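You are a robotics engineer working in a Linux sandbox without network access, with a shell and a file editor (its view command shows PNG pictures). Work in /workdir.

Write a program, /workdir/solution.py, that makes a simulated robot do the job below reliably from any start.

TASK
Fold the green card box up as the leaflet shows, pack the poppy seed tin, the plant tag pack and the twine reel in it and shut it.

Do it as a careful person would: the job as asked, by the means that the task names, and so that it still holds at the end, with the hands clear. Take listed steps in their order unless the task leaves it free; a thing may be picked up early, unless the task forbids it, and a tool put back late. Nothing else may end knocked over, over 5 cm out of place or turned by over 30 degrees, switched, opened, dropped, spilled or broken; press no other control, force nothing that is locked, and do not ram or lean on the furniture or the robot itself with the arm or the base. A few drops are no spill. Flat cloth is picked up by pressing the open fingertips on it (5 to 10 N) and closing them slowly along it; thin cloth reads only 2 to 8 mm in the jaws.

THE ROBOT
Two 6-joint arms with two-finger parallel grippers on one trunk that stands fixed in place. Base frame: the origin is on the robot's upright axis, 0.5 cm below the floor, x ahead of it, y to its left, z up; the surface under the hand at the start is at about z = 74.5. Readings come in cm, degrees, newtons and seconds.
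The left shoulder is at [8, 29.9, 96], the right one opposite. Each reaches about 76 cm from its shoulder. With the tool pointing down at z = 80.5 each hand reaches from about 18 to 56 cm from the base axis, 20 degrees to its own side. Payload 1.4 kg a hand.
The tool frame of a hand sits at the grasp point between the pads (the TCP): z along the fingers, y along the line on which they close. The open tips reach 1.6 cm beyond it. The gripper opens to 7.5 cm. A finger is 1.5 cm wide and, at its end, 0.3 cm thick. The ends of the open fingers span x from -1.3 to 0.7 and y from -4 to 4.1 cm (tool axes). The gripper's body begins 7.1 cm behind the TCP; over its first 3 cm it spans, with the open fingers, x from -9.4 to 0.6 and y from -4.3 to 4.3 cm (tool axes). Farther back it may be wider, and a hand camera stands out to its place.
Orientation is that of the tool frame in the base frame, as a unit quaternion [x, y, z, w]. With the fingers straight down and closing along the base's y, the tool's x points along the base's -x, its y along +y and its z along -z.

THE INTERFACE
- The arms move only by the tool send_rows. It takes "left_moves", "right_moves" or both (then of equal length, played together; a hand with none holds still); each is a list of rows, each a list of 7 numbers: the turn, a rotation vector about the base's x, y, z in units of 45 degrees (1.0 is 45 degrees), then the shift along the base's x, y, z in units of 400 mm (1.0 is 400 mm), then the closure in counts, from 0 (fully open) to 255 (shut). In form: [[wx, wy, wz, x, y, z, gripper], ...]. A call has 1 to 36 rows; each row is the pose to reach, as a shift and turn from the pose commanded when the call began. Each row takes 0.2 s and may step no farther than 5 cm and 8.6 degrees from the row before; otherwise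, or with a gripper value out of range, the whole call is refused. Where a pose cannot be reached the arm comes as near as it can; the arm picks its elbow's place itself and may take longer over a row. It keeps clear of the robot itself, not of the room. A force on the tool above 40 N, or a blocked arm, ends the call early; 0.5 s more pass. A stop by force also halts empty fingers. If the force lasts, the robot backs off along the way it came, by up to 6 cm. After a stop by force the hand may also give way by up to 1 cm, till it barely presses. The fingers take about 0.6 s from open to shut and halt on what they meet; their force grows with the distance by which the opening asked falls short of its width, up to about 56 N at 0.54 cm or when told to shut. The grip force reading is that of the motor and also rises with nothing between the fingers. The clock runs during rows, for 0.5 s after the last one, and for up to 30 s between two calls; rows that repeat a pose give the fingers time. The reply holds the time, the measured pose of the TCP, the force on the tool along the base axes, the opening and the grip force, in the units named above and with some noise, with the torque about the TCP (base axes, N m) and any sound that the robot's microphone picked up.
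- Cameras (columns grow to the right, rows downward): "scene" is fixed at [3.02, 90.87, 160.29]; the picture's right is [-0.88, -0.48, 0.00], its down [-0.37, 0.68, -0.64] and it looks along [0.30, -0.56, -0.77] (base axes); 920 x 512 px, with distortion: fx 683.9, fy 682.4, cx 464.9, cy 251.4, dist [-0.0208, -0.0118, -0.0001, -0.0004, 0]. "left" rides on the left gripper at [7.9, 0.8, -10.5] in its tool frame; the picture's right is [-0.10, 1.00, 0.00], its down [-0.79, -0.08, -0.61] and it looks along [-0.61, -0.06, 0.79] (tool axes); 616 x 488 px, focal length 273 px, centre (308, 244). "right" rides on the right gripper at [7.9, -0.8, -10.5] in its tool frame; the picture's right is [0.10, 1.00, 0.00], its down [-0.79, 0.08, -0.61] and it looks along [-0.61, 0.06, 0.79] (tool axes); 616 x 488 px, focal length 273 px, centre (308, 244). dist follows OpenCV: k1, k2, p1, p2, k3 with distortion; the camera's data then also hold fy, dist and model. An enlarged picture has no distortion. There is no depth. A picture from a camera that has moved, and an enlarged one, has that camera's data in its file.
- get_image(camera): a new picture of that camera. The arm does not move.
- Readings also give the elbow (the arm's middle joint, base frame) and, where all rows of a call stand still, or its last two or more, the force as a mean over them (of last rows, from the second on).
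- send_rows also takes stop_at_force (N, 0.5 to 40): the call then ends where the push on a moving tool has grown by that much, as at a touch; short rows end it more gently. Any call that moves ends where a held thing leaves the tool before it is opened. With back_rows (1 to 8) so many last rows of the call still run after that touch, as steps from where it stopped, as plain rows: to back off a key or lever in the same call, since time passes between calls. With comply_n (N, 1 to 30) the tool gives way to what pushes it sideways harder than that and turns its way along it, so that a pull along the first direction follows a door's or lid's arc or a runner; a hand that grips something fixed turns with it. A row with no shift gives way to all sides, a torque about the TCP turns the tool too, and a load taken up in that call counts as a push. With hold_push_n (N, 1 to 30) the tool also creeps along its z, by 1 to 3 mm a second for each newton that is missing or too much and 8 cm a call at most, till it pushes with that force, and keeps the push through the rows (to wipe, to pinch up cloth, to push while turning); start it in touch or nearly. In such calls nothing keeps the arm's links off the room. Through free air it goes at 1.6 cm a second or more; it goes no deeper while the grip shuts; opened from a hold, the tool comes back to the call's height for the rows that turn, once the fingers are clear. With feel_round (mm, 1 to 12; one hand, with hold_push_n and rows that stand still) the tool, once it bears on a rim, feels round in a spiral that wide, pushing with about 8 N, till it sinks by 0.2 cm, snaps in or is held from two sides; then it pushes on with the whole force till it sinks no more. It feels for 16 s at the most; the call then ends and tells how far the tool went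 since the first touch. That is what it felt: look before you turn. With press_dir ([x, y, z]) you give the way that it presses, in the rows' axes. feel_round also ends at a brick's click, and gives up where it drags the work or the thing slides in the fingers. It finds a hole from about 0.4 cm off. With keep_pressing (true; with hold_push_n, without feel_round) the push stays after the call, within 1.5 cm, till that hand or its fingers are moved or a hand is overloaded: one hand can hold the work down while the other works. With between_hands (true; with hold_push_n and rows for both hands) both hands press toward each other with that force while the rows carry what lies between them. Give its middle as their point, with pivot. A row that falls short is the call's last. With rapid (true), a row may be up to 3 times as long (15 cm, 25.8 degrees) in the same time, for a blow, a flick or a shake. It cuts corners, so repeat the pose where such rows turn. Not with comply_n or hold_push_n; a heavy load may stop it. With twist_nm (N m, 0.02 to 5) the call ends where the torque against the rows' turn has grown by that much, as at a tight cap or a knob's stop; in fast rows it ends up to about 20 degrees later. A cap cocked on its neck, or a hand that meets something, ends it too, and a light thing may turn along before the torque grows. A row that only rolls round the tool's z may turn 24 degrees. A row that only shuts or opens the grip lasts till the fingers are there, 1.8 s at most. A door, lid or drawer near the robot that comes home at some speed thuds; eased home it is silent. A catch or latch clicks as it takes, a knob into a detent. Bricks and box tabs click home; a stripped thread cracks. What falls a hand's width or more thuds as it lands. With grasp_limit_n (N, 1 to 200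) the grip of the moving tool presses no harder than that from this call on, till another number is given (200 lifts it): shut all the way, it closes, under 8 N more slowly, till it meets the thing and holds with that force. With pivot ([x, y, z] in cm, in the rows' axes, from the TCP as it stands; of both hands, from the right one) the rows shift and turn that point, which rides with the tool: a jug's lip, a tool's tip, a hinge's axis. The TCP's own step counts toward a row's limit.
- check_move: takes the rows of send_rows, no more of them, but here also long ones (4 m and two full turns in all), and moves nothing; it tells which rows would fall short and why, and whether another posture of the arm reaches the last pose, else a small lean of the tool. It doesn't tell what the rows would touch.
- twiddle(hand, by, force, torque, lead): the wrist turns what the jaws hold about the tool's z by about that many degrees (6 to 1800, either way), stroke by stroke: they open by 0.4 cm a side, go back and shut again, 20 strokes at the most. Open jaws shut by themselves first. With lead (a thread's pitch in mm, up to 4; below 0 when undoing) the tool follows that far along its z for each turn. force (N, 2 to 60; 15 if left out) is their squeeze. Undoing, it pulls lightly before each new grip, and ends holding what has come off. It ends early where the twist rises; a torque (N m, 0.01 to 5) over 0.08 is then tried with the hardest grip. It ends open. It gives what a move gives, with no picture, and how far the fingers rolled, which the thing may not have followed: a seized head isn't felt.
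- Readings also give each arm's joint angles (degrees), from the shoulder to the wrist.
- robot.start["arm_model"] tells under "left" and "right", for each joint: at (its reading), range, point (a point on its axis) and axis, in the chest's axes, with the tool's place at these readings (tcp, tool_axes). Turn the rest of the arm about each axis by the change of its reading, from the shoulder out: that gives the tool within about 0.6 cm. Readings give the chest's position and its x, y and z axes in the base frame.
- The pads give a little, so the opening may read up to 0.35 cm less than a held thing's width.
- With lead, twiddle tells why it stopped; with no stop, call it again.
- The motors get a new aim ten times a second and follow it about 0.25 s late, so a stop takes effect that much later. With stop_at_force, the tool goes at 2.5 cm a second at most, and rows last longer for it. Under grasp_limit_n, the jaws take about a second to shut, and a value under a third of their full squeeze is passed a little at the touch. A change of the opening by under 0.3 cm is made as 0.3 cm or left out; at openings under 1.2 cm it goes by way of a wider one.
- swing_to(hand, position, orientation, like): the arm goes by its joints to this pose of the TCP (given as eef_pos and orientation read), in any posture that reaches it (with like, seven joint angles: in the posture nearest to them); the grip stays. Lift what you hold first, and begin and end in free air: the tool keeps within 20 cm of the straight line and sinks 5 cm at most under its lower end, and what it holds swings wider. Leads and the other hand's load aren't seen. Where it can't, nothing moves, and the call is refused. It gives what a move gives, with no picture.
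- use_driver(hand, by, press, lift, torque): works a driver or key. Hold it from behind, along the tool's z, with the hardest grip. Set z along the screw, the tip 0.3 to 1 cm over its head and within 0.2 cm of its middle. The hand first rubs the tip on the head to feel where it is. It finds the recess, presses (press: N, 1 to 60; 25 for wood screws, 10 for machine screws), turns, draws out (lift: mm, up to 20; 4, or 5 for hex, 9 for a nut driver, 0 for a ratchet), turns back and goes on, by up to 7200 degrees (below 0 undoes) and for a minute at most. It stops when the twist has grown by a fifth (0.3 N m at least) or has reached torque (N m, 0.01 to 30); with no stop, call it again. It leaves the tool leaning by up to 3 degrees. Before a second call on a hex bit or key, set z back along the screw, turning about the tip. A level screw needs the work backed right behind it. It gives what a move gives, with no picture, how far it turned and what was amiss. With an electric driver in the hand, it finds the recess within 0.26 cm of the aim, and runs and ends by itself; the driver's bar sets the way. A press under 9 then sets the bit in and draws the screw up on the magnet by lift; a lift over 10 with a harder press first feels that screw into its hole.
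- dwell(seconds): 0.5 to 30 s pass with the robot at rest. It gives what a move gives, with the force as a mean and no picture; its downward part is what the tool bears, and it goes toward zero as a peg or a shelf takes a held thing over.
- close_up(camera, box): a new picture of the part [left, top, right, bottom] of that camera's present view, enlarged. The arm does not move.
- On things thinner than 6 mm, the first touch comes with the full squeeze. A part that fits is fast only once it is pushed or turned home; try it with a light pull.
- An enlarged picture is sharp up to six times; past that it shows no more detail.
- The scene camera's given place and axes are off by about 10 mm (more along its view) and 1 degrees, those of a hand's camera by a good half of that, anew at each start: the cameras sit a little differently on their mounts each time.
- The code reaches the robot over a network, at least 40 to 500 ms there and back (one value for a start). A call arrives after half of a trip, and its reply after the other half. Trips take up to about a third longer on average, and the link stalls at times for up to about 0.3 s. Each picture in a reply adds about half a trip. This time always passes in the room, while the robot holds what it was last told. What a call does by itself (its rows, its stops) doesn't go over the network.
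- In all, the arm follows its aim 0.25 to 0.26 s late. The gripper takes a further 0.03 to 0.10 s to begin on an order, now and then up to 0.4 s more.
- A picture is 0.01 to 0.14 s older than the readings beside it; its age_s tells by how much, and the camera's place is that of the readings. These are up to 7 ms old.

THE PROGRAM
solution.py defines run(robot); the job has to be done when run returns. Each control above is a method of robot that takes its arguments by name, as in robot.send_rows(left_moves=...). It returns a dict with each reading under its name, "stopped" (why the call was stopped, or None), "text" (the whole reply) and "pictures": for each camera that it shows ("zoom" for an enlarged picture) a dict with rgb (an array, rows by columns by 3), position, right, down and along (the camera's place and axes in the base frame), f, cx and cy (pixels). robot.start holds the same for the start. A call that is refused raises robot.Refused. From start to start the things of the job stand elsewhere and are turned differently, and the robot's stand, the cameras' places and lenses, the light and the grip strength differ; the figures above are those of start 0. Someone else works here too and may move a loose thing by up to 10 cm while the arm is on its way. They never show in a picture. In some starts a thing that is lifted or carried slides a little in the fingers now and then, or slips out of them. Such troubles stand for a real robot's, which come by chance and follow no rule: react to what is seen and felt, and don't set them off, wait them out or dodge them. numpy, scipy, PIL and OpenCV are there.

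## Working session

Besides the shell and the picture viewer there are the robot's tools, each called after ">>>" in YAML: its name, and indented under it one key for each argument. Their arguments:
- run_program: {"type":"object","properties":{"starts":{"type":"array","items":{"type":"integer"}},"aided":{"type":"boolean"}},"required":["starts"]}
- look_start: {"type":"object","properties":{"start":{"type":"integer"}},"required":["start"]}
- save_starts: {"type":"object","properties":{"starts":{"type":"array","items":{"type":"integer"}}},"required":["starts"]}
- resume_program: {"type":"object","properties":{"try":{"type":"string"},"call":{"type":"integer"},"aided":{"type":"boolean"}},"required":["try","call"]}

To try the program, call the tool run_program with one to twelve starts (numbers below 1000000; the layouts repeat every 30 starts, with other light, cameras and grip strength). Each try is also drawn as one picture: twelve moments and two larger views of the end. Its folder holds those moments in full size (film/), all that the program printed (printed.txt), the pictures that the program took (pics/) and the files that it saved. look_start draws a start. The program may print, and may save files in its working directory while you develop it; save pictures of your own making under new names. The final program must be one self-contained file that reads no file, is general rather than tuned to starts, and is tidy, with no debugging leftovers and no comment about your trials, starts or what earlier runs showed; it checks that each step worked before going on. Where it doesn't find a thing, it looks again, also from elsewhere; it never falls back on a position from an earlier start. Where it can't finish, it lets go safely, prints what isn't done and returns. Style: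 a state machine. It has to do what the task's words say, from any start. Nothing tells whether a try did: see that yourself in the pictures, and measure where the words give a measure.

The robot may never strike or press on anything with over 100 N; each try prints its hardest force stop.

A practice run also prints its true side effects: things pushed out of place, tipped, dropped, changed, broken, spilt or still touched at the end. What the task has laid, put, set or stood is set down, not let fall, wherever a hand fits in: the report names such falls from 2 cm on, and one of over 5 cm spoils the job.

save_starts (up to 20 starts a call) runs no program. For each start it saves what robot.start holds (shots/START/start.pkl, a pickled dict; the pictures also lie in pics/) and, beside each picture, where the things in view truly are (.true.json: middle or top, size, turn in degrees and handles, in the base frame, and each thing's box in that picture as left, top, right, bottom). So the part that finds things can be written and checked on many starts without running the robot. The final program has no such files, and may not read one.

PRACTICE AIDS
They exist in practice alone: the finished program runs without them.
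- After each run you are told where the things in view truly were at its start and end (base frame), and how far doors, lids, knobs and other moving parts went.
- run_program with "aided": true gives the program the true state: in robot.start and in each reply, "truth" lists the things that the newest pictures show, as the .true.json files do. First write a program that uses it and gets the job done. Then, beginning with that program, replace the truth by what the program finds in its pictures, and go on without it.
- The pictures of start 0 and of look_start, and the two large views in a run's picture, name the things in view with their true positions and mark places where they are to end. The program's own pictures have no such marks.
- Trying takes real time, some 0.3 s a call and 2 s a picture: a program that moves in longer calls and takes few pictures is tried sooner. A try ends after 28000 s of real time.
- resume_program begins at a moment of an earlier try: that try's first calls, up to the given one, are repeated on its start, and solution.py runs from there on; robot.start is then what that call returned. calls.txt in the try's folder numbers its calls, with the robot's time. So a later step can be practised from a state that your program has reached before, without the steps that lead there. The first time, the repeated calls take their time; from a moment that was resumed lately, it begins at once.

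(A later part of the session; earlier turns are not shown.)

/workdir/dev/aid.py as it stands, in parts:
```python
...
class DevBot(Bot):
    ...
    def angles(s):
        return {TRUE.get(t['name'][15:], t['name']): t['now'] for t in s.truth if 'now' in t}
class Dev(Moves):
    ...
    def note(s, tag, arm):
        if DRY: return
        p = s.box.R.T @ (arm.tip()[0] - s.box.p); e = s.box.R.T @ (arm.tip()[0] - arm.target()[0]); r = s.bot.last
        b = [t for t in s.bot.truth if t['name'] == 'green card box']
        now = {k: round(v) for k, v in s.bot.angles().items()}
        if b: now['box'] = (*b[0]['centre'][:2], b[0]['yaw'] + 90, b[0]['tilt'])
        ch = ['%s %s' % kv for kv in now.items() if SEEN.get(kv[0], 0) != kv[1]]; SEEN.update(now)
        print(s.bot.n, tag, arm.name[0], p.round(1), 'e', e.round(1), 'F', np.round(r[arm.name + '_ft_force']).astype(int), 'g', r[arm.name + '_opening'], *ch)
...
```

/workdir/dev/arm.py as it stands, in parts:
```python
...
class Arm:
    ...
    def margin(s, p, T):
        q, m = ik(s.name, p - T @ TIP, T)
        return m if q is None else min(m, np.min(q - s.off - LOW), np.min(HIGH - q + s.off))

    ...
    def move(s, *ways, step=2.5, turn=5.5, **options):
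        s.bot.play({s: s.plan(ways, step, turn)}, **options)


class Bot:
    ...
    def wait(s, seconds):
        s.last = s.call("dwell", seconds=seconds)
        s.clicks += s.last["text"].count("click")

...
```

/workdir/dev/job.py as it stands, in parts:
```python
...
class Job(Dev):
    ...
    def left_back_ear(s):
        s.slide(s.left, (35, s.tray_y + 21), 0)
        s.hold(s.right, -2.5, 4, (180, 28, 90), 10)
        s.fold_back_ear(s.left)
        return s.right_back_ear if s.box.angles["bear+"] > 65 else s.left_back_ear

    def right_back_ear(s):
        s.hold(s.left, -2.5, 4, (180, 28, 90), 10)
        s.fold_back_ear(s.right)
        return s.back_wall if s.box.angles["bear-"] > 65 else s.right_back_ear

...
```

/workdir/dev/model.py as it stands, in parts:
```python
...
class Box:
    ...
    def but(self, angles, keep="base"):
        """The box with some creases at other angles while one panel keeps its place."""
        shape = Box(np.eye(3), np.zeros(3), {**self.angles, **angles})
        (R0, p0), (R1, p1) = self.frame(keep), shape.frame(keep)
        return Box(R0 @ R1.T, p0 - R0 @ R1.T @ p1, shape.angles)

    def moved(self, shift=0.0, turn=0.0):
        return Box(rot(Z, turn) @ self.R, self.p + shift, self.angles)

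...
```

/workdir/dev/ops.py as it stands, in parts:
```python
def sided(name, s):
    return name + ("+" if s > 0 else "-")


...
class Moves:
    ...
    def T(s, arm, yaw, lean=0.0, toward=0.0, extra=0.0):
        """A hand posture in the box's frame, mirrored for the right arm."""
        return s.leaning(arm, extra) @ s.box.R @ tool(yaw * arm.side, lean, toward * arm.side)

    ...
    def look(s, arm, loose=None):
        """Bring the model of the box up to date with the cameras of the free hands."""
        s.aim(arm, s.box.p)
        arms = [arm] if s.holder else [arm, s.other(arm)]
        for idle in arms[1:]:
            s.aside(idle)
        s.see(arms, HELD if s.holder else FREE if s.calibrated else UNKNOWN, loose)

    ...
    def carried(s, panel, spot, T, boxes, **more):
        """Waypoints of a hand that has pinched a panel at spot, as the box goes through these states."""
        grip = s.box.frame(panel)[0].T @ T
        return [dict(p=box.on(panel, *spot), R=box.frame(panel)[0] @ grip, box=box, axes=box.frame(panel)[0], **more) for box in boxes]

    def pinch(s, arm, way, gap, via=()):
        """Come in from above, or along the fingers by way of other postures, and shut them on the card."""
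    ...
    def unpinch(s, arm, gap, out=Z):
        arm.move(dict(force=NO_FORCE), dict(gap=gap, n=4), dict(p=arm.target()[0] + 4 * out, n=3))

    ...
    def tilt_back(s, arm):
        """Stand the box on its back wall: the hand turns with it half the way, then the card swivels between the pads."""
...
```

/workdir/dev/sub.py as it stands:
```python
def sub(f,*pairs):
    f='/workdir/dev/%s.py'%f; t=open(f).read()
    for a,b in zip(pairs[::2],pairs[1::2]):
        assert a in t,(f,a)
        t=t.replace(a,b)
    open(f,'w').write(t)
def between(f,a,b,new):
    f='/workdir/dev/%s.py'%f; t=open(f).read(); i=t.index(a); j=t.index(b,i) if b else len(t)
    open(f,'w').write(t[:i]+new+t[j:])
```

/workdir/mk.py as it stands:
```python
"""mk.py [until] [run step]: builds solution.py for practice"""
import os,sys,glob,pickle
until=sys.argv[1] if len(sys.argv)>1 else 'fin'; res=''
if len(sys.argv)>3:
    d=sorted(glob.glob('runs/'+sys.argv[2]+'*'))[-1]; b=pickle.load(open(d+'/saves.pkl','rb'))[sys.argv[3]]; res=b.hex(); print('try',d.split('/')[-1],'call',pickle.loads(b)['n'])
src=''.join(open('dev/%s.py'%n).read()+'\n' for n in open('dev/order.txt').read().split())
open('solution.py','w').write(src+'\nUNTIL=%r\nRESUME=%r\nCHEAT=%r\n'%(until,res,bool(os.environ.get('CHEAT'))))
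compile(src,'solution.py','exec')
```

```bash
cd /workdir; ls runs | tail -30; ls runs/076_start4; ls old old/*; cat dev/dry.py dev/dryall.py dev/sub.py
```

```text
061_start21
062_start21
063_start21
064_start0
064_start15
064_start26
064_start8
064_start9
065_start15
066_start25
066_start5
066_start7
067_start25
067_start28
067_start3
068_start25
068_start28
068_start5
069_start25
069_start28
069_start5
070_start28
071_start28
072_start2
072_start28
072_start4
073_start4
074_start4
075_start4
076_start4
calls.txt
film
film.png
log.pkl
looks.pkl
notes.txt
pics
printed.txt
saves.pkl
solution.py
old/ops_ridge.py

old:
dev1
dev2
ops_ridge.py

old/dev1:
arm.py
base.py
cal1.py
cal2.py
cal3.py
cal4.py
dry.py
e1.py
e2.py
flat.py
kin.py
model.py
rect.py
tips.py
top.py

old/dev2:
aid.py
arm.py
base.py
cal.py
cal1.py
cal2.py
cal3.py
cal4.py
clear.py
dry.py
e1.py
e2.py
fitcol.py
flat.py
job.py
kin.py
model.py
ops.py
opt.py
order.txt
rect.py
spheres.npy
tips.py
top.py
why.py
x1.py
x2.py
"""dry.py x y heading [from step]: reach and clearances with a perfect robot"""
import sys,pickle,json,io,contextlib,numpy as np
from scipy.spatial import cKDTree
exec(open('solution.py').read())
print=builtins.print; RESUME=''; UNTIL='fin'
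S=pickle.load(open('shots/18/start.pkl','rb'))
gx,gy,gh=map(float,sys.argv[1:4]); GOAL=np.array([gx,gy]); ZT=74.5
def ball(c,r,n=40):
    k=np.arange(n)+.5; z=1-2*k/n; a=k*2.4; return np.array(c)+r*np.c_[np.sqrt(1-z*z)*np.cos(a),np.sqrt(1-z*z)*np.sin(a),z]
def caps(a,b,r,n=30):
    a,b=np.array(a,float),np.array(b,float); return np.vstack([ball(a+(b-a)*t,r,n) for t in np.linspace(0,1,2+int(np.linalg.norm(b-a)/2))])
BODY=np.vstack([np.array([(x,y,z) for x in np.linspace(-9.4,.6,9) for y in np.linspace(-4.3,4.3,8) for z in (-7.1,-8.6,-10.1)]),caps((-4.4,0,-12),(-4.4,0,-18),3.2)])-TIP
CAM=np.vstack([ball((8.6,0,-11.4),2.2),caps((-1.4,0,-13),(8,0,-12),.7,8)])-TIP
SPH=np.load('dev/spheres.npy')[:15]; SPTS=[np.vstack([ball(x[1:4],x[4],70) for x in SPH if x[0]==k]) for k in range(4)]
SPTS=[P[np.min([np.linalg.norm(P-x[1:4],axis=1)-x[4] for x in SPH if x[0]==k],0)>-.01] for k,P in enumerate(SPTS)]
def links(h,q):
    p,T,P,A=fk(h,q,True); out=[SPTS[3]@T.T+p]
    for k,(a,b) in enumerate(((1,2),(2,3),(3,4))):
        x=P[b]-P[a]; x/=np.linalg.norm(x); out.append(SPTS[k]@np.array([x,A[1],np.cross(x,A[1])])+P[b])
    return np.vstack(out)
def hand(a,q,gap):
    p,T=a.tip(q); _,_,P,_=fk(a.name,q,True); F=FINGER[::3]
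    return dict(finger=np.vstack([(F+[0,gap/2,0])*[1,f,1] for f in (1,-1)])@T.T+p,body=BODY@T.T+p,cam=CAM@T.T+p,arm=links(a.name,q))
GRID={}
for n,(_,_,_,poly) in PANELS.items():
    poly=np.array(poly); g=np.array([(u,v) for u in np.arange(poly[:,0].min()+.01,poly[:,0].max(),.5) for v in np.arange(poly[:,1].min()+.01,poly[:,1].max(),.5)])
    e=np.vstack([a+(b-a)*np.linspace(0,1,2+int(np.linalg.norm(b-a)/.4))[:,None] for a,b in zip(poly,np.roll(poly,-1,0))])
    g=np.vstack([g[inside(poly,g)],e]); GRID[n]=np.c_[g,0*g[:,0]]
RES={}; JOB=[None]
def put(k,v):
    d=RES.setdefault(JOB[0].bot.tag,{}); d[k]=min(d.get(k,99),v)
def ghost(a,q,gap,force):
    p,T,P,A=fk(a.name,q,True); return hand(a,q+np.degrees((A*np.cross(p+T@TIP-P,force)).sum(1)/100/STIFF),gap)
def planned(bot,a,row,w):
    s=JOB[0]; o=bot.left if a is bot.right else bot.right; box=w.get('box',s.box)
    H={a:hand(a,row[0],row[1]),o:hand(o,o.aim,o.gap)}
    for k1,P1 in H[bot.left].items():
        t=cKDTree(P1)
        for k2,P2 in H[bot.right].items():
            d=t.query(P2,distance_upper_bound=4)[0].min()
            if d<3: put('L'+k1+'/R'+k2,d)
    G=ghost(a,*row); t=cKDTree(np.vstack(list(G.values())))
    for k,O in (('ghost/real',H[o]),('ghost/ghost',ghost(o,o.aim,o.gap,o.force))):
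        d=t.query(np.vstack(list(O.values())),distance_upper_bound=4)[0].min()
        if d<3: put(k,d)
    H[a]['g']=t.data
    if row[0][2]>155: put('-q3',-row[0][2])
    put('ik'+a.name[0],a.margin(*a.tip(row[0])))
    for n,g in GRID.items():
        R,p=box.frame(n); t=cKDTree(g@R.T+p)
        for h in H:
            for k,P in H[h].items():
                if k=='g': continue
                d=t.query(P,distance_upper_bound=3)[0].min()
                if d<(.55 if k=='finger' else 1.5) and not (k=='finger' and n=='base'): put(h.name[0]+'.'+k+'/'+n,d)
    for k,P in H[a].items():
        if k not in ('finger','g') and P[:,2].min()-ZT<4: put(a.name[0]+'.'+k+'/table',P[:,2].min()-ZT)
        d=np.maximum(P[:,0]-14,np.maximum(P[:,2]-91,80-P[:,2])).min()
        if d<3.5: put(a.name[0]+'.'+k+'/plate',d)
        Q=P[(P[:,1]<box.p[1]-18.5)&(P[:,1]>box.p[1]-29)]
        if len(Q) and k!='g' and Q[:,2].min()<ZT+4.5: put(a.name[0]+'.'+k+'/goods',Q[:,2].min()-ZT-2.4)
        Q=P[(P[:,1]>box.p[1]+14)&(P[:,2]<ZT+25)]
        if len(Q): put('-far',-(Q[:,0]-.5*(Q[:,2]-ZT)-box.p[0]).max())
Bot.planned=planned
import os
REC={}
if os.environ.get('REC'):
    def planned(bot,a,row,w):
        s=JOB[0]; box=w.get('box',s.box); d=REC.setdefault(bot.tag,dict(left=[],right=[],box=[],pose=None)); d['pose']=(s.box.R,s.box.p)
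        if 'box' not in w: return
        d[a.name].append(np.vstack(list(hand(a,row[0],row[1]).values())+list(ghost(a,*row).values())))
        d['box'].append(np.vstack([g@box.frame(n)[0].T+box.frame(n)[1] for n,g in GRID.items() if n!='base' and abs(box.frame(n)[0][2,2]-1)+abs(box.frame(n)[1][2]-box.p[2])>.02]+[np.zeros((1,3))]))
    Bot.planned=planned; Moves.hold=lambda s,*a,**k: None; Moves.let_go=lambda s,*a,**k: None
class Fake:
    def __init__(s): s.start=dict(S,truth=[]); s.st=dict(S,text=''); s.cmd={h:(np.array(S[h+'_eef_pos']),Rot.from_quat(S[h+'_orientation']).as_matrix()) for h in SIDE}; s.t=0
    def send_rows(s,**k):
        for h in SIDE:
            rows=k.get(h+'_moves')
            if not rows: continue
            assert len(rows)<=36
            p0,R0=s.cmd[h]; p,R=p0,R0
            for r in rows:
                p1=p0+40*np.array(r[3:6]); R1=rotv(np.array(r[:3])*np.pi/4)@R0
                assert np.linalg.norm(p1-p)<5 and np.degrees(np.linalg.norm(logr(R1@R.T)))<8.6
                p,R=p1,R1
            s.cmd[h]=(p,R); q,m=ik(h,p,R); s.st[h+'_joint angles']=np.insert(q,2,0); s.st[h+'_opening']=max(.2,7.5*(1-r[6]/255))
            n=len(rows)
        s.t+=n*.2+.8; return dict(s.st)
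    def check_move(s,**k): return dict(text='')
    def dwell(s,seconds): s.t+=seconds; return dict(s.st)
    def get_image(s,camera): return dict(s.st,pictures={camera:S['pictures'][camera]})
    def close_up(s,camera,box): return dict(pictures={'zoom':S['pictures'][camera]})
def DRY(s):
    JOB[0]=s; s.box=Box(rot(Z,gh+12),np.array([gx+2,gy+2,ZT+.15])); s.calibrated=True; s.tray_y=gy-23; s.bot.tag='place'
    s.look(s.left); s.drag(s.bot.arms,GOAL,-12); s.aside(s.right); s.look(s.left); return s.right_side
f=Fake()
try:
    with contextlib.redirect_stdout(io.StringIO()): run(f)
except Trouble as e: import traceback; print('FAIL',JOB[0].bot.tag,e,[f.name for f in traceback.extract_tb(e.__traceback__)],JOB[0].box.p)
show=False
for k,d in RES.items():
    show=show or len(sys.argv)<5 or k==sys.argv[4]
    if show: print(k,' '.join('%s %.1f'%kv for kv in d.items()))
print('time',round(f.t))

if os.environ.get('REC'):
    thin=lambda L: np.unique(np.round(np.vstack(L)*2)/2,axis=0) if L else np.zeros((1,3))
    pickle.dump({k:dict(pose=d['pose'],**{n:thin(d[n]) for n in ('left','right','box')}) for k,d in REC.items()},open('/tmp/rec_%s.pkl'%os.environ['REC'],'wb'))
"""dryall.py [layouts]: room clearances in all layouts with a perfect robot"""
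import sys,pickle,io,contextlib,numpy as np,multiprocessing as mp
sys.path.insert(0,'dev'); from layouts import *
ARGS=sys.argv[1:]; sys.argv=['',0,0,0]
src=open('dev/dry.py').read(); exec(src[:src.index('def DRY(s)')])
fs=open('dev/flapsearch.py').read(); exec(fs[fs.index('HS='):fs.index('def corners')])
CORN={n:np.array([[*c,0] for c in PANELS[n][3]]) for n in NAMES}
def one(k):
    global DRY,fit_box,calibrate
    L=LAY[k]; RES.clear(); lastbox=[None]
    def boxcheck(box):
        if box is lastbox[0]: return
        lastbox[0]=box; C=np.vstack([CORN[n]@R.T+p for n in NAMES for R,p in [box.frame(n)]])-[0,0,ZT]
        put('box/leaf',leaf_dist(L,C).min()); put('box/tray',tray_dist(L,C).min())
        Q=(C-L['corner'])@L['axes'].T; Q=Q[(Q[:,2]<1)&(Q[:,0]>0)&(Q[:,0]<19.3)]
        if len(Q): put('box/leaf',-Q[:,1].max())
        put('edge',box.p[0]-L['box'][0]+20+3)
    def planned(bot,a,row,w):
        c,r=spheres(a.name,row[0]); p,T=a.tip(row[0]); c[-2:]=p+np.outer([1,-1],T[:,1])*(row[1]/2+.3); P=c-[0,0,ZT]; h=a.name[0]
        put(h+'/leaf',(leaf_dist(L,P)-r).min()); put(h+'/tray',(tray_dist(L,P)-r).min()); put(h+'/plate',(np.maximum(c[:,0]-14,np.maximum(c[:,2]-91,80-c[:,2]))-r).min())
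        if os.environ.get('WHY')==bot.tag:
            for nm,d in (('leaf',leaf_dist(L,P)-r),('tray',tray_dist(L,P)-r)):
                if d.min()<1: print(k,h,nm,d.argmin(),d.min().round(1),p.round(1),T[:,2].round(2),file=sys.stderr)
        put(h+'/ik',a.margin(p,T)); boxcheck(w.get('box',JOB[0].box))
    Bot.planned=planned
    fit_box=lambda views,box,*a,**k:(box,views,np.array([99]),np.array([99])); calibrate=lambda s,box:(box,0); Dev.true_tray=lambda s:L['tray_y']
    Arm.view=lambda s:V; V=View(S['pictures']['left'])
    def DRY(s):
        JOB[0]=s; s.box=Box(rot(Z,L['head']),np.r_[L['box'],ZT+.15]); Dev.calnote=lambda s,m:0
        s.bot.truth=[dict(t,foot_top_z=[ZT+.3,ZT+2.2]) for n,t in L['T'].items() if 'card' not in n]; return s.find_tray
    f=Fake(); err=''
    try:
        with contextlib.redirect_stdout(io.StringIO()): run(f)
    except Trouble as e: import traceback; err='%d FAIL %s %s %s %s'%(k,JOB[0].bot.tag,e,[f.name for f in traceback.extract_tb(e.__traceback__)][2:],JOB[0].box.p.round(1))
    return k,dict(RES),err,f.t
with mp.Pool(2) as p: out=p.map(one,list(map(int,ARGS)) or range(30))
for tag in dict.fromkeys(t for o in out for t in o[1]):
    line=[]
    for key in dict.fromkeys(k for o in out for k in o[1].get(tag,{})):
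        v=sorted((o[1][tag][key],o[0]) for o in out if key in o[1].get(tag,{})); v=[x for x in v if x[0]<(.7 if 'box' in key else 1.5)]
        if v: line.append(key+' '+','.join('%d:%.1f'%x[::-1] for x in v[:4])+('+%d'%(len(v)-4) if len(v)>4 else ''))
    if line: print(tag,' | '.join(line))
for o in out:
    if o[2]: print(o[2])
def sub(f,*pairs):
    f='/workdir/dev/%s.py'%f; t=open(f).read()
    for a,b in zip(pairs[::2],pairs[1::2]):
        assert a in t,(f,a)
        t=t.replace(a,b)
    open(f,'w').write(t)
def between(f,a,b,new):
    f='/workdir/dev/%s.py'%f; t=open(f).read(); i=t.index(a); j=t.index(b,i) if b else len(t)
    open(f,'w').write(t[:i]+new+t[j:])
```

```bash
cd /workdir; cat runs/076_start4/notes.txt | cut -c1-190
```

```text
== left_back_ear 1 451 t 533.8
455 pinch l [-0.  -9.8  2.3] e [-0.  -0.1 -0.2] F [-1  0  1] g 0.2 front 89 top 91 inner 89 fear+ 90 side+ 89 fear- 90 side- 89 bear- -1 box (41.1, 20.1, 1.0, 0)
465 LOOK 0 790/1130 [34.8 20.7 73.5] 1 err [-0.15  0.01 -0.  ] -0.2 
485 ear l [3.5 7.1 2.3] e [-0.1  0.1 -0. ] F [ 3 -1 -1] g 0.0 side+ 90 bear+ 150 box (33.7, 21.0, 1.0, 0)
491 LOOK 1 371/564 [34.9 20.6 73.5] 1 err [-0.08 -0.08 -0.  ] 0.2 bear+ 91/87
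== right_back_ear 1 491 t 588.0
513 ear r [ 4.  -6.2  2.3] e [-0.  -0.  -0.1] F [2 3 0] g 0.0 bear+ 87 bear- 152 box (33.6, 20.9, 0.0, 0)
519 LOOK 2 362/561 [35.  20.6 73.5] 0 err [ 0.16  0.07 -0.  ] -0.2 bear- 95/88
== back_wall 1 519 t 620.2
525 pinch l [4.7 9.7 2.6] e [-0.5 -0.  -0.5] F [0 0 1] g 0.2 bear- 88 box (33.6, 20.7, 1.0, 0)
527 half l [10.2  9.7  3.5] e [2.  0.  0.5] F [-4  2 11] g 0.2 back 46 box (38.8, 20.8, 1.0, 46)
530 tilt l [10.3  9.7  3.5] e [0.6 0.  1.9] F [-4  1 15] g 0.23 back 49 box (39.1, 20.8, 1.0, 49)
532 back l [9.9 9.7 3.7] e [1.7 0.  0.7] F [8 0 4] g 0.23 back 46 box (38.8, 20.8, 1.0, 46)
534 down l [4.3 9.6 2.7] e [-0.9 -0.1 -0.4] F [ 2  0 -2] g 0.2 back 22 bear+ 86 box (33.3, 20.7, 1.0, 1)
542 LOOK 3 729/1121 [34.7 20.4 73.5] 1 err [-0.15  0.05 -0.  ] 0.1 back 23/22
== back_wall 2 542 t 663.0
546 pinch l [4.9 9.7 2.6] e [-0.3  0.1 -0.4] F [0 1 0] g 0.2 box (33.7, 20.6, 1.0, 0)
548 half l [9.1 9.8 3.4] e [0.9 0.1 0.3] F [-4  0 12] g 0.2 side+ 91 back 49 bear+ 88 box (37.6, 20.7, 2.0, 49)
551 tilt l [9.4 9.8 3.2] e [-0.3  0.1  1.6] F [-5  0 14] g 0.23 top 90 back 54 bear- 87 box (38.0, 20.7, 2.0, 54)
553 back l [9.  9.8 3.5] e [0.9 0.1 0.4] F [7 0 4] g 0.23 back 51 box (37.7, 20.7, 2.0, 51)
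555 down l [4.6 9.7 2.8] e [-0.6  0.  -0.3] F [ 1  1 -1] g 0.2 back 25 bear+ 86 box (33.2, 20.6, 1.0, 3)
563 LOOK 4 732/1120 [34.6 20.4 73.5] 1 err [-0.11  0.01 -0.  ] -0.2 back 25/24
== back_wall 3 563 t 704.6
567 pinch l [4.9 9.6 2.7] e [-0.3 -0.  -0.3] F [0 0 1] g 0.2 back 23 box (33.5, 20.5, 2.0, 1)
569 half l [9.1 9.6 3.5] e [0.9 0.  0.5] F [-5  0 12] g 0.2 back 49 bear+ 88 box (37.4, 20.6, 2.0, 49)
572 tilt l [10.2  9.7  2.6] e [0.5 0.1 1. ] F [-4  0 13] g 0.25 back 67 bear- 88 box (39.1, 20.7, 2.0, 67)
574 back l [9.  9.6 2.7] e [ 0.8  0.  -0.3] F [6 0 1] g 0.23 box (38.1, 20.6, 2.0, 67)
576 down l [4.3 9.7 3. ] e [-0.9  0.1 -0.1] F [ 2  0 -1] g 0.2 back 30 bear+ 86 bear- 87 box (31.9, 20.6, 2.0, 19)
584 LOOK 5 672/1055 [33.5 20.5 73.5] 0 err [-0.12 -0.02 -0.  ] -0.2 back 29/29
== left_wing 1 584 t 745.7
588 pinch l [-0.2 -9.7  2.3] e [-0.2  0.  -0.2] F [0 0 1] g 0.2 back 29 box (32.2, 20.9, 1.0, 0)
598 LOOK 6 662/982 [31.3 19.5 73.5] 15 err [-0.15 -0.   -0.  ] 0.1 
604 pinch l [17.6 11.1  7.1] e [-0.1  0.1 -0. ] F [ 2  3 -1] g 0.2 back 28 wing+ 29 lid 1 box (30.4, 19.3, 16.0, 2)
606 over l [17.7 -6.   6. ] e [-0.2 -0.  -0.9] F [-2  1  2] g 0.2 wing+ 156 lid 4 box (30.3, 23.2, -34.0, 7)
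617 LOOK 7 554/1039 [31.5 22.8 73.5] -35 err [-0.06  0.06 -0.  ] 0.1 wing+ 38/94
== right_wing 1 617 t 818.1
621 pinch l [-0.3 -9.8  2.2] e [-0.3 -0.1 -0.4] F [0 0 2] g 0.2 wing+ 94 lid 0 box (30.2, 23.0, -34.0, 0)
631 LOOK 8 602/1047 [32.7 20.6 73.5] -42 err [-0.09  0.04 -0.  ] -0.0 
635 pinch l [ 17.8 -11.1   6.6] e [-0.1 -0.2 -0.2] F [ 0 -5 -1] g 0.2 wing- 29 lid 2 box (31.5, 20.7, -41.0, 5)
637 over l [18.3 -7.   6.3] e [ 0.3  0.4 -0.4] F [-4  0  3] g 0.2 wing- 153 lid 6 box (33.0, 21.0, -45.0, 9)
648 LOOK 9 605/1073 [32.6 20.9 73.5] -42 err [-0.09  0.07 -0.  ] -0.1 wing- 90/92
== tuck 1 648 t 887.8
652 pinch r [23.2 -4.5  9.3] e [ 0.4  0.  -0.1] F [7 2 1] g 0.22 back 27 wing- 92 lid 3 tuck 32 box (31.7, 21.4, -43.0, 5)
654 over r [21.2 -1.4  6. ] e [-0.4  0.1 -0.6] F [-1  0  2] g 0.2 back 28 lid 2 tuck 131 box (31.7, 20.6, -33.0, 14)
665 LOOK 10 744/1170 [32.7 21.1 73.5] -35 err [ 0.04 -0.03 -0.  ] 0.1 tuck 77/78
== goods 1 665 t 931.1
```

```bash
cd /workdir; for r in 064_start8 073_start4 074_start4; do echo "--- $r"; sed -n '/def tilt_back/,/def slide/p' runs/$r/solution.py; grep -A9 "== back_wall 1" runs/$r/notes.txt | cut -c1-170; done
```

```text
--- 064_start8
    def tilt_back(s, arm):
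        """Stand the box on its back wall; half way up it is drawn near, where the wrist can lean farthest."""
        def ways(angles, places, press):
            steps = np.linspace(0, 1, 2 + int(abs(angles[1] - angles[0]) / 4 + abs(places[1] - places[0])))
            boxes = [s.box.but({"back": np.interp(t, (0, 1), angles)}, "back").moved(X * (np.interp(t, (0, 1), places) - x) + Z * 0.4 * (not press)) for t in steps]
            return s.carried(sided("side", arm.side), (2.5, 12.2 * arm.side), s.T(arm, 180, 51, 180), boxes, force=-press * Z)
        x = s.box.p[0]
        start, stand = ways((0, 52), (x, x), 3), [w for w in ways((32, 89), (28.5, 28.5), 4) if arm.margin(w["p"], w["R"]) > 4]
        s.pinch(arm, start[0], 2.5)
        arm.move(*start, *ways((52, 28), (x, x), 0), *ways((28, 32), (x, 28.5), 0))
        s.note("near", arm)
        arm.move(*stand, rest=1)
        s.note("tilt", arm)
        s.bot.wait(6.0)
        s.note("tilt", arm)
        arm.move(*stand[:3:-1], *ways((45, 45), (28.5, 37), 0), *ways((45, 0), (37, 37), 0))
        s.box = s.box.moved(X * (37 - x))
        s.expect({"back": 39})
        s.unpinch(arm, 2.5)
        s.look(arm, "back")

    def slide(s, arm, place, turn):
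--- 073_start4
    def tilt_back(s, arm):
        """Stand the box on its back wall; half way up it is drawn near, where the wrist can lean farthest."""
        def ways(angles, places, press):
            steps = np.linspace(0, 1, 2 + int(abs(angles[1] - angles[0]) / 4 + abs(places[1] - places[0])))
            boxes = [flat.but({"back": np.interp(t, (0, 1), angles)}, "back").moved(X * (np.interp(t, (0, 1), places) - x) + Z * 0.4 * (not press)) for t in steps]
            return s.carried(sided("side", arm.side), (1.6, 11.3 * arm.side), s.T(arm, 180, 51, 180), boxes, force=-press * Z)
        x, flat = s.box.p[0], s.box.but({"back": 0})
        start, stand = ways((0, 52), (x, x), 3), [w for w in ways((32, 89), (28.5, 28.5), 4) if arm.margin(w["p"], w["R"]) > 4]
        s.pinch(arm, start[0], 2.5)
        arm.move(*start, *ways((52, 28), (x, x), 0), *ways((28, 32), (x, 28.5), 0))
        arm.move(*stand, rest=1)
        s.bot.wait(6.0)
        s.note("tilt", arm)
        arm.move(*stand[:3:-1], *ways((45, 45), (28.5, 32), 0), *ways((45, 0), (32, 32), 0))
        s.box = s.box.moved(X * (32 - x)).but({"back": 33, "lid": 0.5})
        s.unpinch(arm, 2.5)
        s.look(arm, {"back": (5, 20, 50)})

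    def slide(s, arm, place, turn):
== back_wall 1 515 t 617.6
521 pinch l [1.2 9.5 1.2] e [-0.4 -0.1 -0.5] F [0 1 2] g 0.2 bear- 73 box (33.6, 20.6, 0.0, 0)
526 tilt l [1.6 9.6 5.3] e [0.4 0.1 0.1] F [-6  1  6] g 0.2 top 89 inner 90 back 16 bear+ 80 bear- 76 box (34.8, 20.7, 0.0, 25)
CHECK 527 left hand would fall short: row 25, 26, 27, 28 (row 25: the arm would meet the robot's body; short by 0.6 cm and 1.0 degrees; another posture of the arm reaches
CHECK 528 left hand would fall short: row 26, 27, 28 (row 26: the arm would meet the robot's body; short by 0.4 cm and 3.0 degrees; another posture of the arm reaches the
CHECK 531 left hand would fall short: row 6, 7, 8 (row 6: the arm would meet the robot's body; short by 1.4 cm and 1.0 degrees; another posture of the arm reaches the las
CHECK 532 left hand would fall short: row 6, 7, 8 (row 6: the arm would meet the robot's body; short by 1.2 cm and 1.0 degrees; another posture of the arm reaches the las
CHECK 535 left hand would fall short: row 2, 3, 4, 5, 6, 7, 8, 9, 10, 11, 12, 13, 14, 15, 16 (row 2: the arm would meet the robot's body; short by 2.1 cm and 0.0 degrees;
541 LOOK 4 693/1011 [34.2 20.4 73.5] -2 err [-0.17 -0.03 -0.  ] 0.2 back 2/1
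== back_wall 2 541 t 665.5
--- 074_start4
    def tilt_back(s, arm):
        """Stand the box on its back wall: the hand turns with it half the way, then the card swivels between the pads."""
        def make(extra):
            ways = []
            for th in np.arange(0, 89, 4.0):
                box, T = s.box.but({"back": 0}).but({"back": th}, "back"), s.T(arm, 180, 36 - min(th, 52 - extra), 180)
                ways.append(dict(p=box.on(sided("side", arm.side), 4.6, 12.7 * arm.side) + T[:, 2], R=T, box=box,
                                 force=s.box.R @ [3.5, 0, -7] * min(1, th / 24)))
            return ways
        ways = s.within_reach(arm, make)
        s.pinch(arm, ways[0], 2.5)
        arm.move(*ways[:14])
        s.note("half", arm)
        arm.move(*[dict(w, n=2) for w in ways[14:]], rest=1, grasp_limit_n=15)
        s.bot.wait(6.0)
        s.note("tilt", arm)
        arm.move(*[dict(w, force=-Z) for w in ways[:12:-1]])
        s.note("back", arm)
        arm.move(*[dict(w, force=-Z) for w in ways[12::-1]], grasp_limit_n=200)
        s.note("down", arm)
        s.box = s.box.but({"back": 38, "lid": 0.5})
        s.unpinch(arm, 2.5)
        s.look(arm, {"back": (5, 20, 50)})

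    def slide(s, arm, place, turn):
== back_wall 1 515 t 617.8
521 pinch l [4.8 9.6 1.8] e [-0.4 -0.1 -0.4] F [1 0 3] g 0.22 front 89 top 91 inner 89 fear+ 90 side+ 90 fear- 90 side- 90 bear+ 79 bear- 73 box (33.6, 20.7, 0.0, 0)
523 half l [12.4  9.7  3.3] e [4.9 0.  0.8] F [-5  0 14] g 0.25 top 85 inner 94 back 15 bear- 74 lid 6 box (41.4, 20.7, 0.0, 21)
526 tilt l [12.6  9.7  2.9] e [3.2 0.1 1.7] F [-5  1 16] g 0.25 front 90 top 81 inner 98 side+ 89 back 25 bear+ 81 bear- 81 lid 0 box (41.6, 20.7, 0.0, 25)
528 back l [10.   9.7  3.1] e [ 2.5 -0.   0.5] F [7 0 4] g 0.25 back 26 box (39.3, 20.6, 0.0, 26)
530 down l [4.8 9.6 2.3] e [-0.4 -0.   0.1] F [1 0 3] g 0.22 side+ 90 back 9 bear+ 79 bear- 72 box (33.6, 20.6, -1.0, 3)
538 LOOK 0 705/1083 [34.8 20.3 73.5] -1 err [-0.13 -0.02 -0.  ] 0.1 top 90/81 inner 89/98 back 9/8
== back_wall 2 538 t 661.5
542 pinch l [5.  9.7 1.9] e [-0.2  0.1 -0.4] F [0 0 2] g 0.2 side- 89 back 8 lid -1 box (33.7, 20.6, 0.0, 0)
544 half l [13.   9.8  3.8] e [5.5 0.1 1.2] F [-6  0 14] g 0.23 top 79 inner 100 back 17 bear+ 80 bear- 74 lid 12 box (41.7, 20.5, -1.0, 28)
```

```bash
cd /workdir/dev; cat > /tmp/e.py <<'EOF'
from sub import *
between('ops','    def tilt_back','    def slide','''    def tilt_back(s, arm):
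        """Stand the box on its back wall; half way up it is drawn near, where the wrist can lean farthest."""
        def ways(angles, places, press):
            steps = np.linspace(0, 1, 2 + int(abs(angles[1] - angles[0]) / 4 + abs(places[1] - places[0])))
            boxes = [flat.but({"back": np.interp(t, (0, 1), angles)}, "back").moved(X * (np.interp(t, (0, 1), places) - x) + Z * 0.4 * (not press)) for t in steps]
            return s.carried(sided("side", arm.side), (2.5, 12.2 * arm.side), s.T(arm, 180, 51, 180), boxes, force=-press * Z)
        x, flat = s.box.p[0], s.box.but({"back": 0})
        start, stand = ways((0, 52), (x, x), 3), [w for w in ways((32, 89), (28.5, 28.5), 4) if arm.margin(w["p"], w["R"]) > 4]
        s.pinch(arm, start[0], 2.5)
        arm.move(*start, *ways((52, 28), (x, x), 0), *ways((28, 32), (x, 28.5), 0))
        arm.move(*stand, rest=1)
        s.bot.wait(6.0)
        s.note("tilt", arm)
        arm.move(*stand[:3:-1], *ways((45, 45), (28.5, 36), 0), *ways((45, 0), (36, 36), 0))
        s.note("down", arm)
        s.box = s.box.moved(X * (36 - x)).but({"back": 33, "lid": 0.5})
        s.unpinch(arm, 2.5)
        s.look(arm, {"back": (5, 20, 50)})

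''')
sub('job','angles["bear+"] > 65','angles["bear+"] > 78','angles["bear-"] > 65','angles["bear-"] > 78')
EOF
python3 /tmp/e.py 2>&1 || PYTHONPATH=. python3 /tmp/e.py; cd ..; CHEAT=1 python3 mk.py fin 076 back_wall
```

```text
Traceback (most recent call last):
  File "/tmp/e.py", line 1, in <module>
    from sub import *
ModuleNotFoundError: No module named 'sub'
try 076_start4 call 519
```

>>> resume_program:
  try: "076_start4"
  call: 519
  aided: true

```text
start 4: the program ran to its end; ended at 1014 s after 230 calls; force stops 0; side effects: none; picture: runs/077_start4/film.png
truly, at the start (base frame, cm): green card box middle [45.6, 27.3, 73.5], turned -94.0 degrees; poppy seed tin middle [33.5, -1.8, 74.6], turned -86.0 degrees; green card box inside top [45.8, 27.3, 73.6], turned -94.0 degrees; plant tag pack middle [41.8, -1.1, 74.6], turned -82.0 degrees; twine reel middle [50.1, -0.5, 74.7], turned -86.0 degrees; moisture meter middle [27.9, -55.1, 90.3], turned 94.0 degrees; green card box front wall middle [36.6, 27.9, 73.5], turned to -0.0 degrees (shut 90.0, open 0.0); green card box wall top middle [33.9, 28.1, 73.5], turned to -0.0 degrees (shut 90.0, open 0.0); green card box inner wall middle [31.3, 28.3, 73.5], turned to 0.0 degrees (shut 90.0, open 0.0); seedling tray middle [55.2, -57.3, 92.5], turned 94.0 degrees; green card box left front ear middle [37.2, 39.9, 73.5], turned to -0.0 degrees (shut 90.0, open 0.0); green card box left side middle [46.4, 39.3, 73.5], turned to 0.0 degrees (shut 90.0, open 0.0); green card box right front ear middle [35.6, 16.0, 73.5], turned to -0.0 degrees (shut 90.0, open 0.0); green card box right side middle [44.8, 15.3, 73.5], turned to 0.0 degrees (shut 90.0, open 0.0); green card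 box back wall middle [54.6, 26.7, 73.5], turned to -0.0 degrees (shut 90.0, open 0.0); green card box left back ear middle [55.4, 38.7, 73.5], turned to 0.0 degrees (shut 90.0, open 0.0)
truly, at the end (base frame, cm): green card box middle [37.0, 22.5, 73.5], turned -83.0 degrees; poppy seed tin middle [39.4, 17.6, 74.5], turned -70.0 degrees; green card box inside top [37.1, 22.5, 73.6], turned -83.0 degrees; plant tag pack middle [34.4, 22.7, 74.5], turned -83.0 degrees; twine reel middle [38.9, 25.1, 74.6], turned -61.0 degrees; green card box left lid wing middle [42.4, 32.4, 83.0], turned to 93.7 degrees (shut 90.0, open 0.0); green card box lid flap middle [42.7, 23.2, 90.4], turned to 35.5 degrees (shut 90.0, open 0.0); green card box left side middle [35.7, 32.1, 75.8], turned to 90.0 degrees (shut 90.0, open 0.0); green card box right lid wing middle [44.8, 14.3, 83.0], turned to 91.9 degrees (shut 90.0, open 0.0); green card box left front ear middle [29.8, 28.4, 75.8], turned to 89.6 degrees (shut 90.0, open 0.0); green card box wall top middle [30.7, 21.7, 78.1], turned to 93.9 degrees (shut 90.0, open 0.0); green card box left back ear middle [42.5, 30.3, 75.8], turned to 87.1 degrees (shut 90.0, open 0.0); green card box right side middle [38.2, 12.9, 75.8], turned to 89.7 degrees (shut 90.0, open 0.0); green card box front wall middle [30.3, 21.6, 75.8], turned to 89.4 degrees (shut 90.0, open 0.0); green card box inner wall middle [31.0, 21.7, 75.8], turned to 85.2 degrees (shut 90.0, open 0.0); green card box lid middle [45.3, 23.6, 83.1], turned to 51.6 degrees (shut 90.0, open 0.0)
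truly, parts that move: green card box front wall turns from 90 (shut) to 0 (open) degrees: -0 at the start, -0 to 90.6 on the way, 89.4 at the end; green card box wall top turns from 90 (shut) to 0 (open) degrees: -0 at the start, -0 to 94.1 on the way, 93.9 at the end; green card box inner wall turns from 90 (shut) to 0 (open) degrees: 0 at the start, 0 to 88.6 on the way, 85.2 at the end; green card box left front ear turns from 90 (shut) to 0 (open) degrees: -0 at the start, -0 to 89.6 on the way, 89.6 at the end; green card box left side turns from 90 (shut) to 0 (open) degrees: 0 at the start, 0 to 90.1 on the way, 90 at the end; green card box right front ear turns from 90 (shut) to 0 (open) degrees: -0 at the start, -0 to 90 on the way, 89.6 at the end; green card box right side turns from 90 (shut) to 0 (open) degrees: 0 at the start, 0 to 89.8 on the way, 89.7 at the end; green card box back wall turns from 90 (shut) to 0 (open) degrees: -0 at the start, -0 to 90.5 on the way, 86.3 at the end
```

```bash
cd /workdir; cat runs/077_start4/notes.txt | cut -c1-190
```

```text
== back_wall 1 519 t 620.3
525 pinch l [1.9 9.6 1.9] e [-0.6 -0.1 -0.6] F [0 2 1] g 0.22 front 89 top 91 inner 89 fear+ 90 side+ 90 fear- 90 side- 89 bear+ 87 bear- 88 box (33.6, 20.7, 1.0, 0)
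530 tilt l [2.3 9.6 5.5] e [ 0.1 -0.   1. ] F [-3  0  9] g 0.22 back 80 bear+ 89 bear- 89 box (33.6, 20.7, 1.0, 80)
532 down l [2.8 9.7 2. ] e [-0.8  0.  -0.9] F [ 1 -2  2] g 0.22 back 37 bear+ 86 bear- 87 box (34.6, 20.7, 1.0, 1)
540 LOOK 0 724/1110 [35.8 20.4 73.5] 0 err [-0.2   0.01 -0.  ] 0.1 back 38/37
== left_wing 1 540 t 668.4
544 pinch l [-0.1 -9.7  2.3] e [-0.1 -0.  -0.2] F [-1  0  3] g 0.2 box (34.6, 20.8, 1.0, 0)
554 LOOK 1 661/983 [31.5 19.8 73.5] 16 err [-0.21  0.04 -0.  ] -0.1 
560 pinch l [16.6 11.2  8.7] e [0.  0.2 0. ] F [ 1  3 -2] g 0.2 top 90 back 35 wing+ 29 lid 1 box (30.6, 19.5, 17.0, 1)
562 over l [17.  -4.9  7.7] e [-0.3  0.2 -0.8] F [-2  1  3] g 0.2 back 34 wing+ 156 lid 5 box (30.1, 24.0, -33.0, 6)
573 LOOK 2 570/1057 [31.6 23.4 73.5] -34 err [-0.05  0.06 -0.  ] 0.1 wing+ 41/94
== right_wing 1 573 t 741.6
577 pinch l [-0.2 -9.9  2.3] e [-0.2 -0.2 -0.2] F [0 1 3] g 0.2 wing+ 94 lid -1 box (30.2, 23.5, -34.0, 0)
587 LOOK 3 584/1042 [32.5 20.6 73.5] -42 err [-0.11  0.02 -0.  ] 0.4 
591 pinch l [ 16.9 -11.2   7.7] e [-0.2 -0.2 -0.4] F [ 0 -5 -1] g 0.2 wing- 29 lid 2 box (31.6, 21.0, -42.0, 5)
593 over l [17.5 -7.   7.4] e [ 0.3  0.4 -0.5] F [-3 -1  2] g 0.2 wing- 153 lid 7 box (32.8, 20.8, -45.0, 10)
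604 LOOK 4 583/1069 [32.3 20.7 73.5] -42 err [-0.04  0.02 -0.  ] -0.0 wing- 91/92
== tuck 1 604 t 811.6
608 pinch r [21.8 -4.4 11.4] e [0.3 0.1 0.1] F [6 1 1] g 0.22 wing- 92 lid 3 tuck 32 box (31.2, 21.3, -43.0, 5)
610 over r [20.3 -1.5  7.6] e [-0.4  0.2 -0.8] F [-2  0  2] g 0.2 tuck 132 box (31.2, 20.5, -33.0, 14)
621 LOOK 5 743/1167 [31.9 21.1 73.5] -35 err [ 0.04  0.03 -0.  ] 0.3 tuck 78/78
== goods 1 621 t 854.6
625 pinch l [-0.1 -9.8  2.3] e [-0.1 -0.1 -0.2] F [0 0 2] g 0.2 back 33 lid -1 tuck 78 box (30.6, 21.4, -35.0, 0)
635 LOOK 6 743/1172 [37.3 19.6 73.5] 0 err [-0.2  -0.03 -0.  ] 0.1 
647 grip r [ -2.5 -21.3   0.8] e [0.2 0.4 0.1] F [-2 -2  2] g 4.3 back 34 box (36.2, 20.0, 0.0, 0)
649 put r [ 1.8 -4.4  0.9] e [-0.4 -0.4  0.3] F [-3 -3  6] g 4.3
658 LOOK 7 732/1129 [37.5 19.6 73.5] 0 err [ 0.02  0.01 -0.  ] 0.1 
668 grip r [  5.9 -20.9   0.9] e [0.3 0.1 0.2] F [-1 -2  0] g 3.51
670 put r [-2.7  0.5  1. ] e [-0.4 -0.1  0.4] F [ 1 -1 10] g 3.51
679 LOOK 8 761/1134 [37.3 19.7 73.5] 0 err [-0.04  0.08 -0.  ] -0.2 
689 grip r [ 14.3 -20.4   0.8] e [ 0.2 -0.   0.1] F [-3 -3  1] g 4.27 box (36.0, 20.0, 0.0, 0)
691 put r [1.6 4.5 1. ] e [-0.6 -0.3  0.4] F [-2 -3  6] g 4.27 box (35.8, 21.3, 8.0, 0)
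700 LOOK 9 694/1033 [37.  21.1 73.5] 8 err [-0.06  0.05 -0.  ] 0.1 bear+ 90/86
== lid 1 700 t 960.4
710 up l [ 2.8  4.  13.7] e [-0.2  0.   0. ] F [4 0 0] g 7.49 front 90 top 94 inner 85 side- 90 back 85 bear+ 89 bear- 89 lid 6 box (35.7, 21.3, 8.0, 0)
716 half l [-4.   4.  11.1] e [-0.1 -0.   0. ] F [3 0 2] g 7.49 bear+ 90 bear- 90 lid 46 box (35.6, 21.3, 8.0, 0)
720 corner l [-3.2  4.1 10.7] e [-1.5  0.1  0.1] F [ 1 -2  5] g 3.01 lid 53 tuck 96 box (35.6, 21.4, 8.0, 0)
727 LOOK 10 273/514 [37.  21.5 73.5] 7 err [-0.07  0.3  -0.  ] -0.4 lid 56/56 tuck 106/95
729 down l [-4.1  4.3  8.6] e [-1.5  0.3 -0.7] F [ 2 -1  2] g 3.01 front 89 back 90 lid 66 tuck 91 box (35.9, 21.6, 8.0, 0)
731 down l [-4.1  4.3  7.4] e [-0.9  0.3 -0.4] F [-1  0  8] g 3.04 back 86 bear+ 89 lid 77 tuck 82 box (36.3, 21.7, 8.0, 0)
735 down l [-3.   4.5  7. ] e [0.5 0.5 0.8] F [-4 -2 15] g 3.17 front 91 back 88 bear+ 90 lid 74 tuck 89 box (37.6, 22.0, 8.0, 0)
737 open l [-4.5  3.8  6.3] e [ 1.  -0.2 -0. ] F [-2  0  2] g 5.96 front 89 back 90 lid 81 tuck 60 box (37.1, 22.0, 9.0, 0)
738 LOOK 11 259/532 [38.1 22.  73.5] 8 err [-0.05  0.32 -0.  ] -1.0 lid 76/81 tuck 92/59
740 home l [-5.7  3.5  5.2] e [-0.  -0.5  0.3] F [-1 -2 21] g 5.94 back 87 bear+ 89 lid 91 tuck 4 box (36.8, 22.0, 10.0, 0)
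742 out l [-5.8  3.8  7. ] e [-0.4 -0.2 -0.1] F [ 0 -1 -2] g 5.96 back 86 lid 82 tuck 26
743 LOOK 12 305/647 [37.9 22.  73.5] 9 err [-0.15  0.3  -0.  ] -0.7 front 77/89 lid 76/82 tuck 84/26
== finish 1 743 t 1007.1
749 LOOK 13 464/926 [38.  22.1 73.5] 7 err [-0.15 -0.08 -0.  ] 0.2 back 97/86 lid 84/52 tuck 26/36
```

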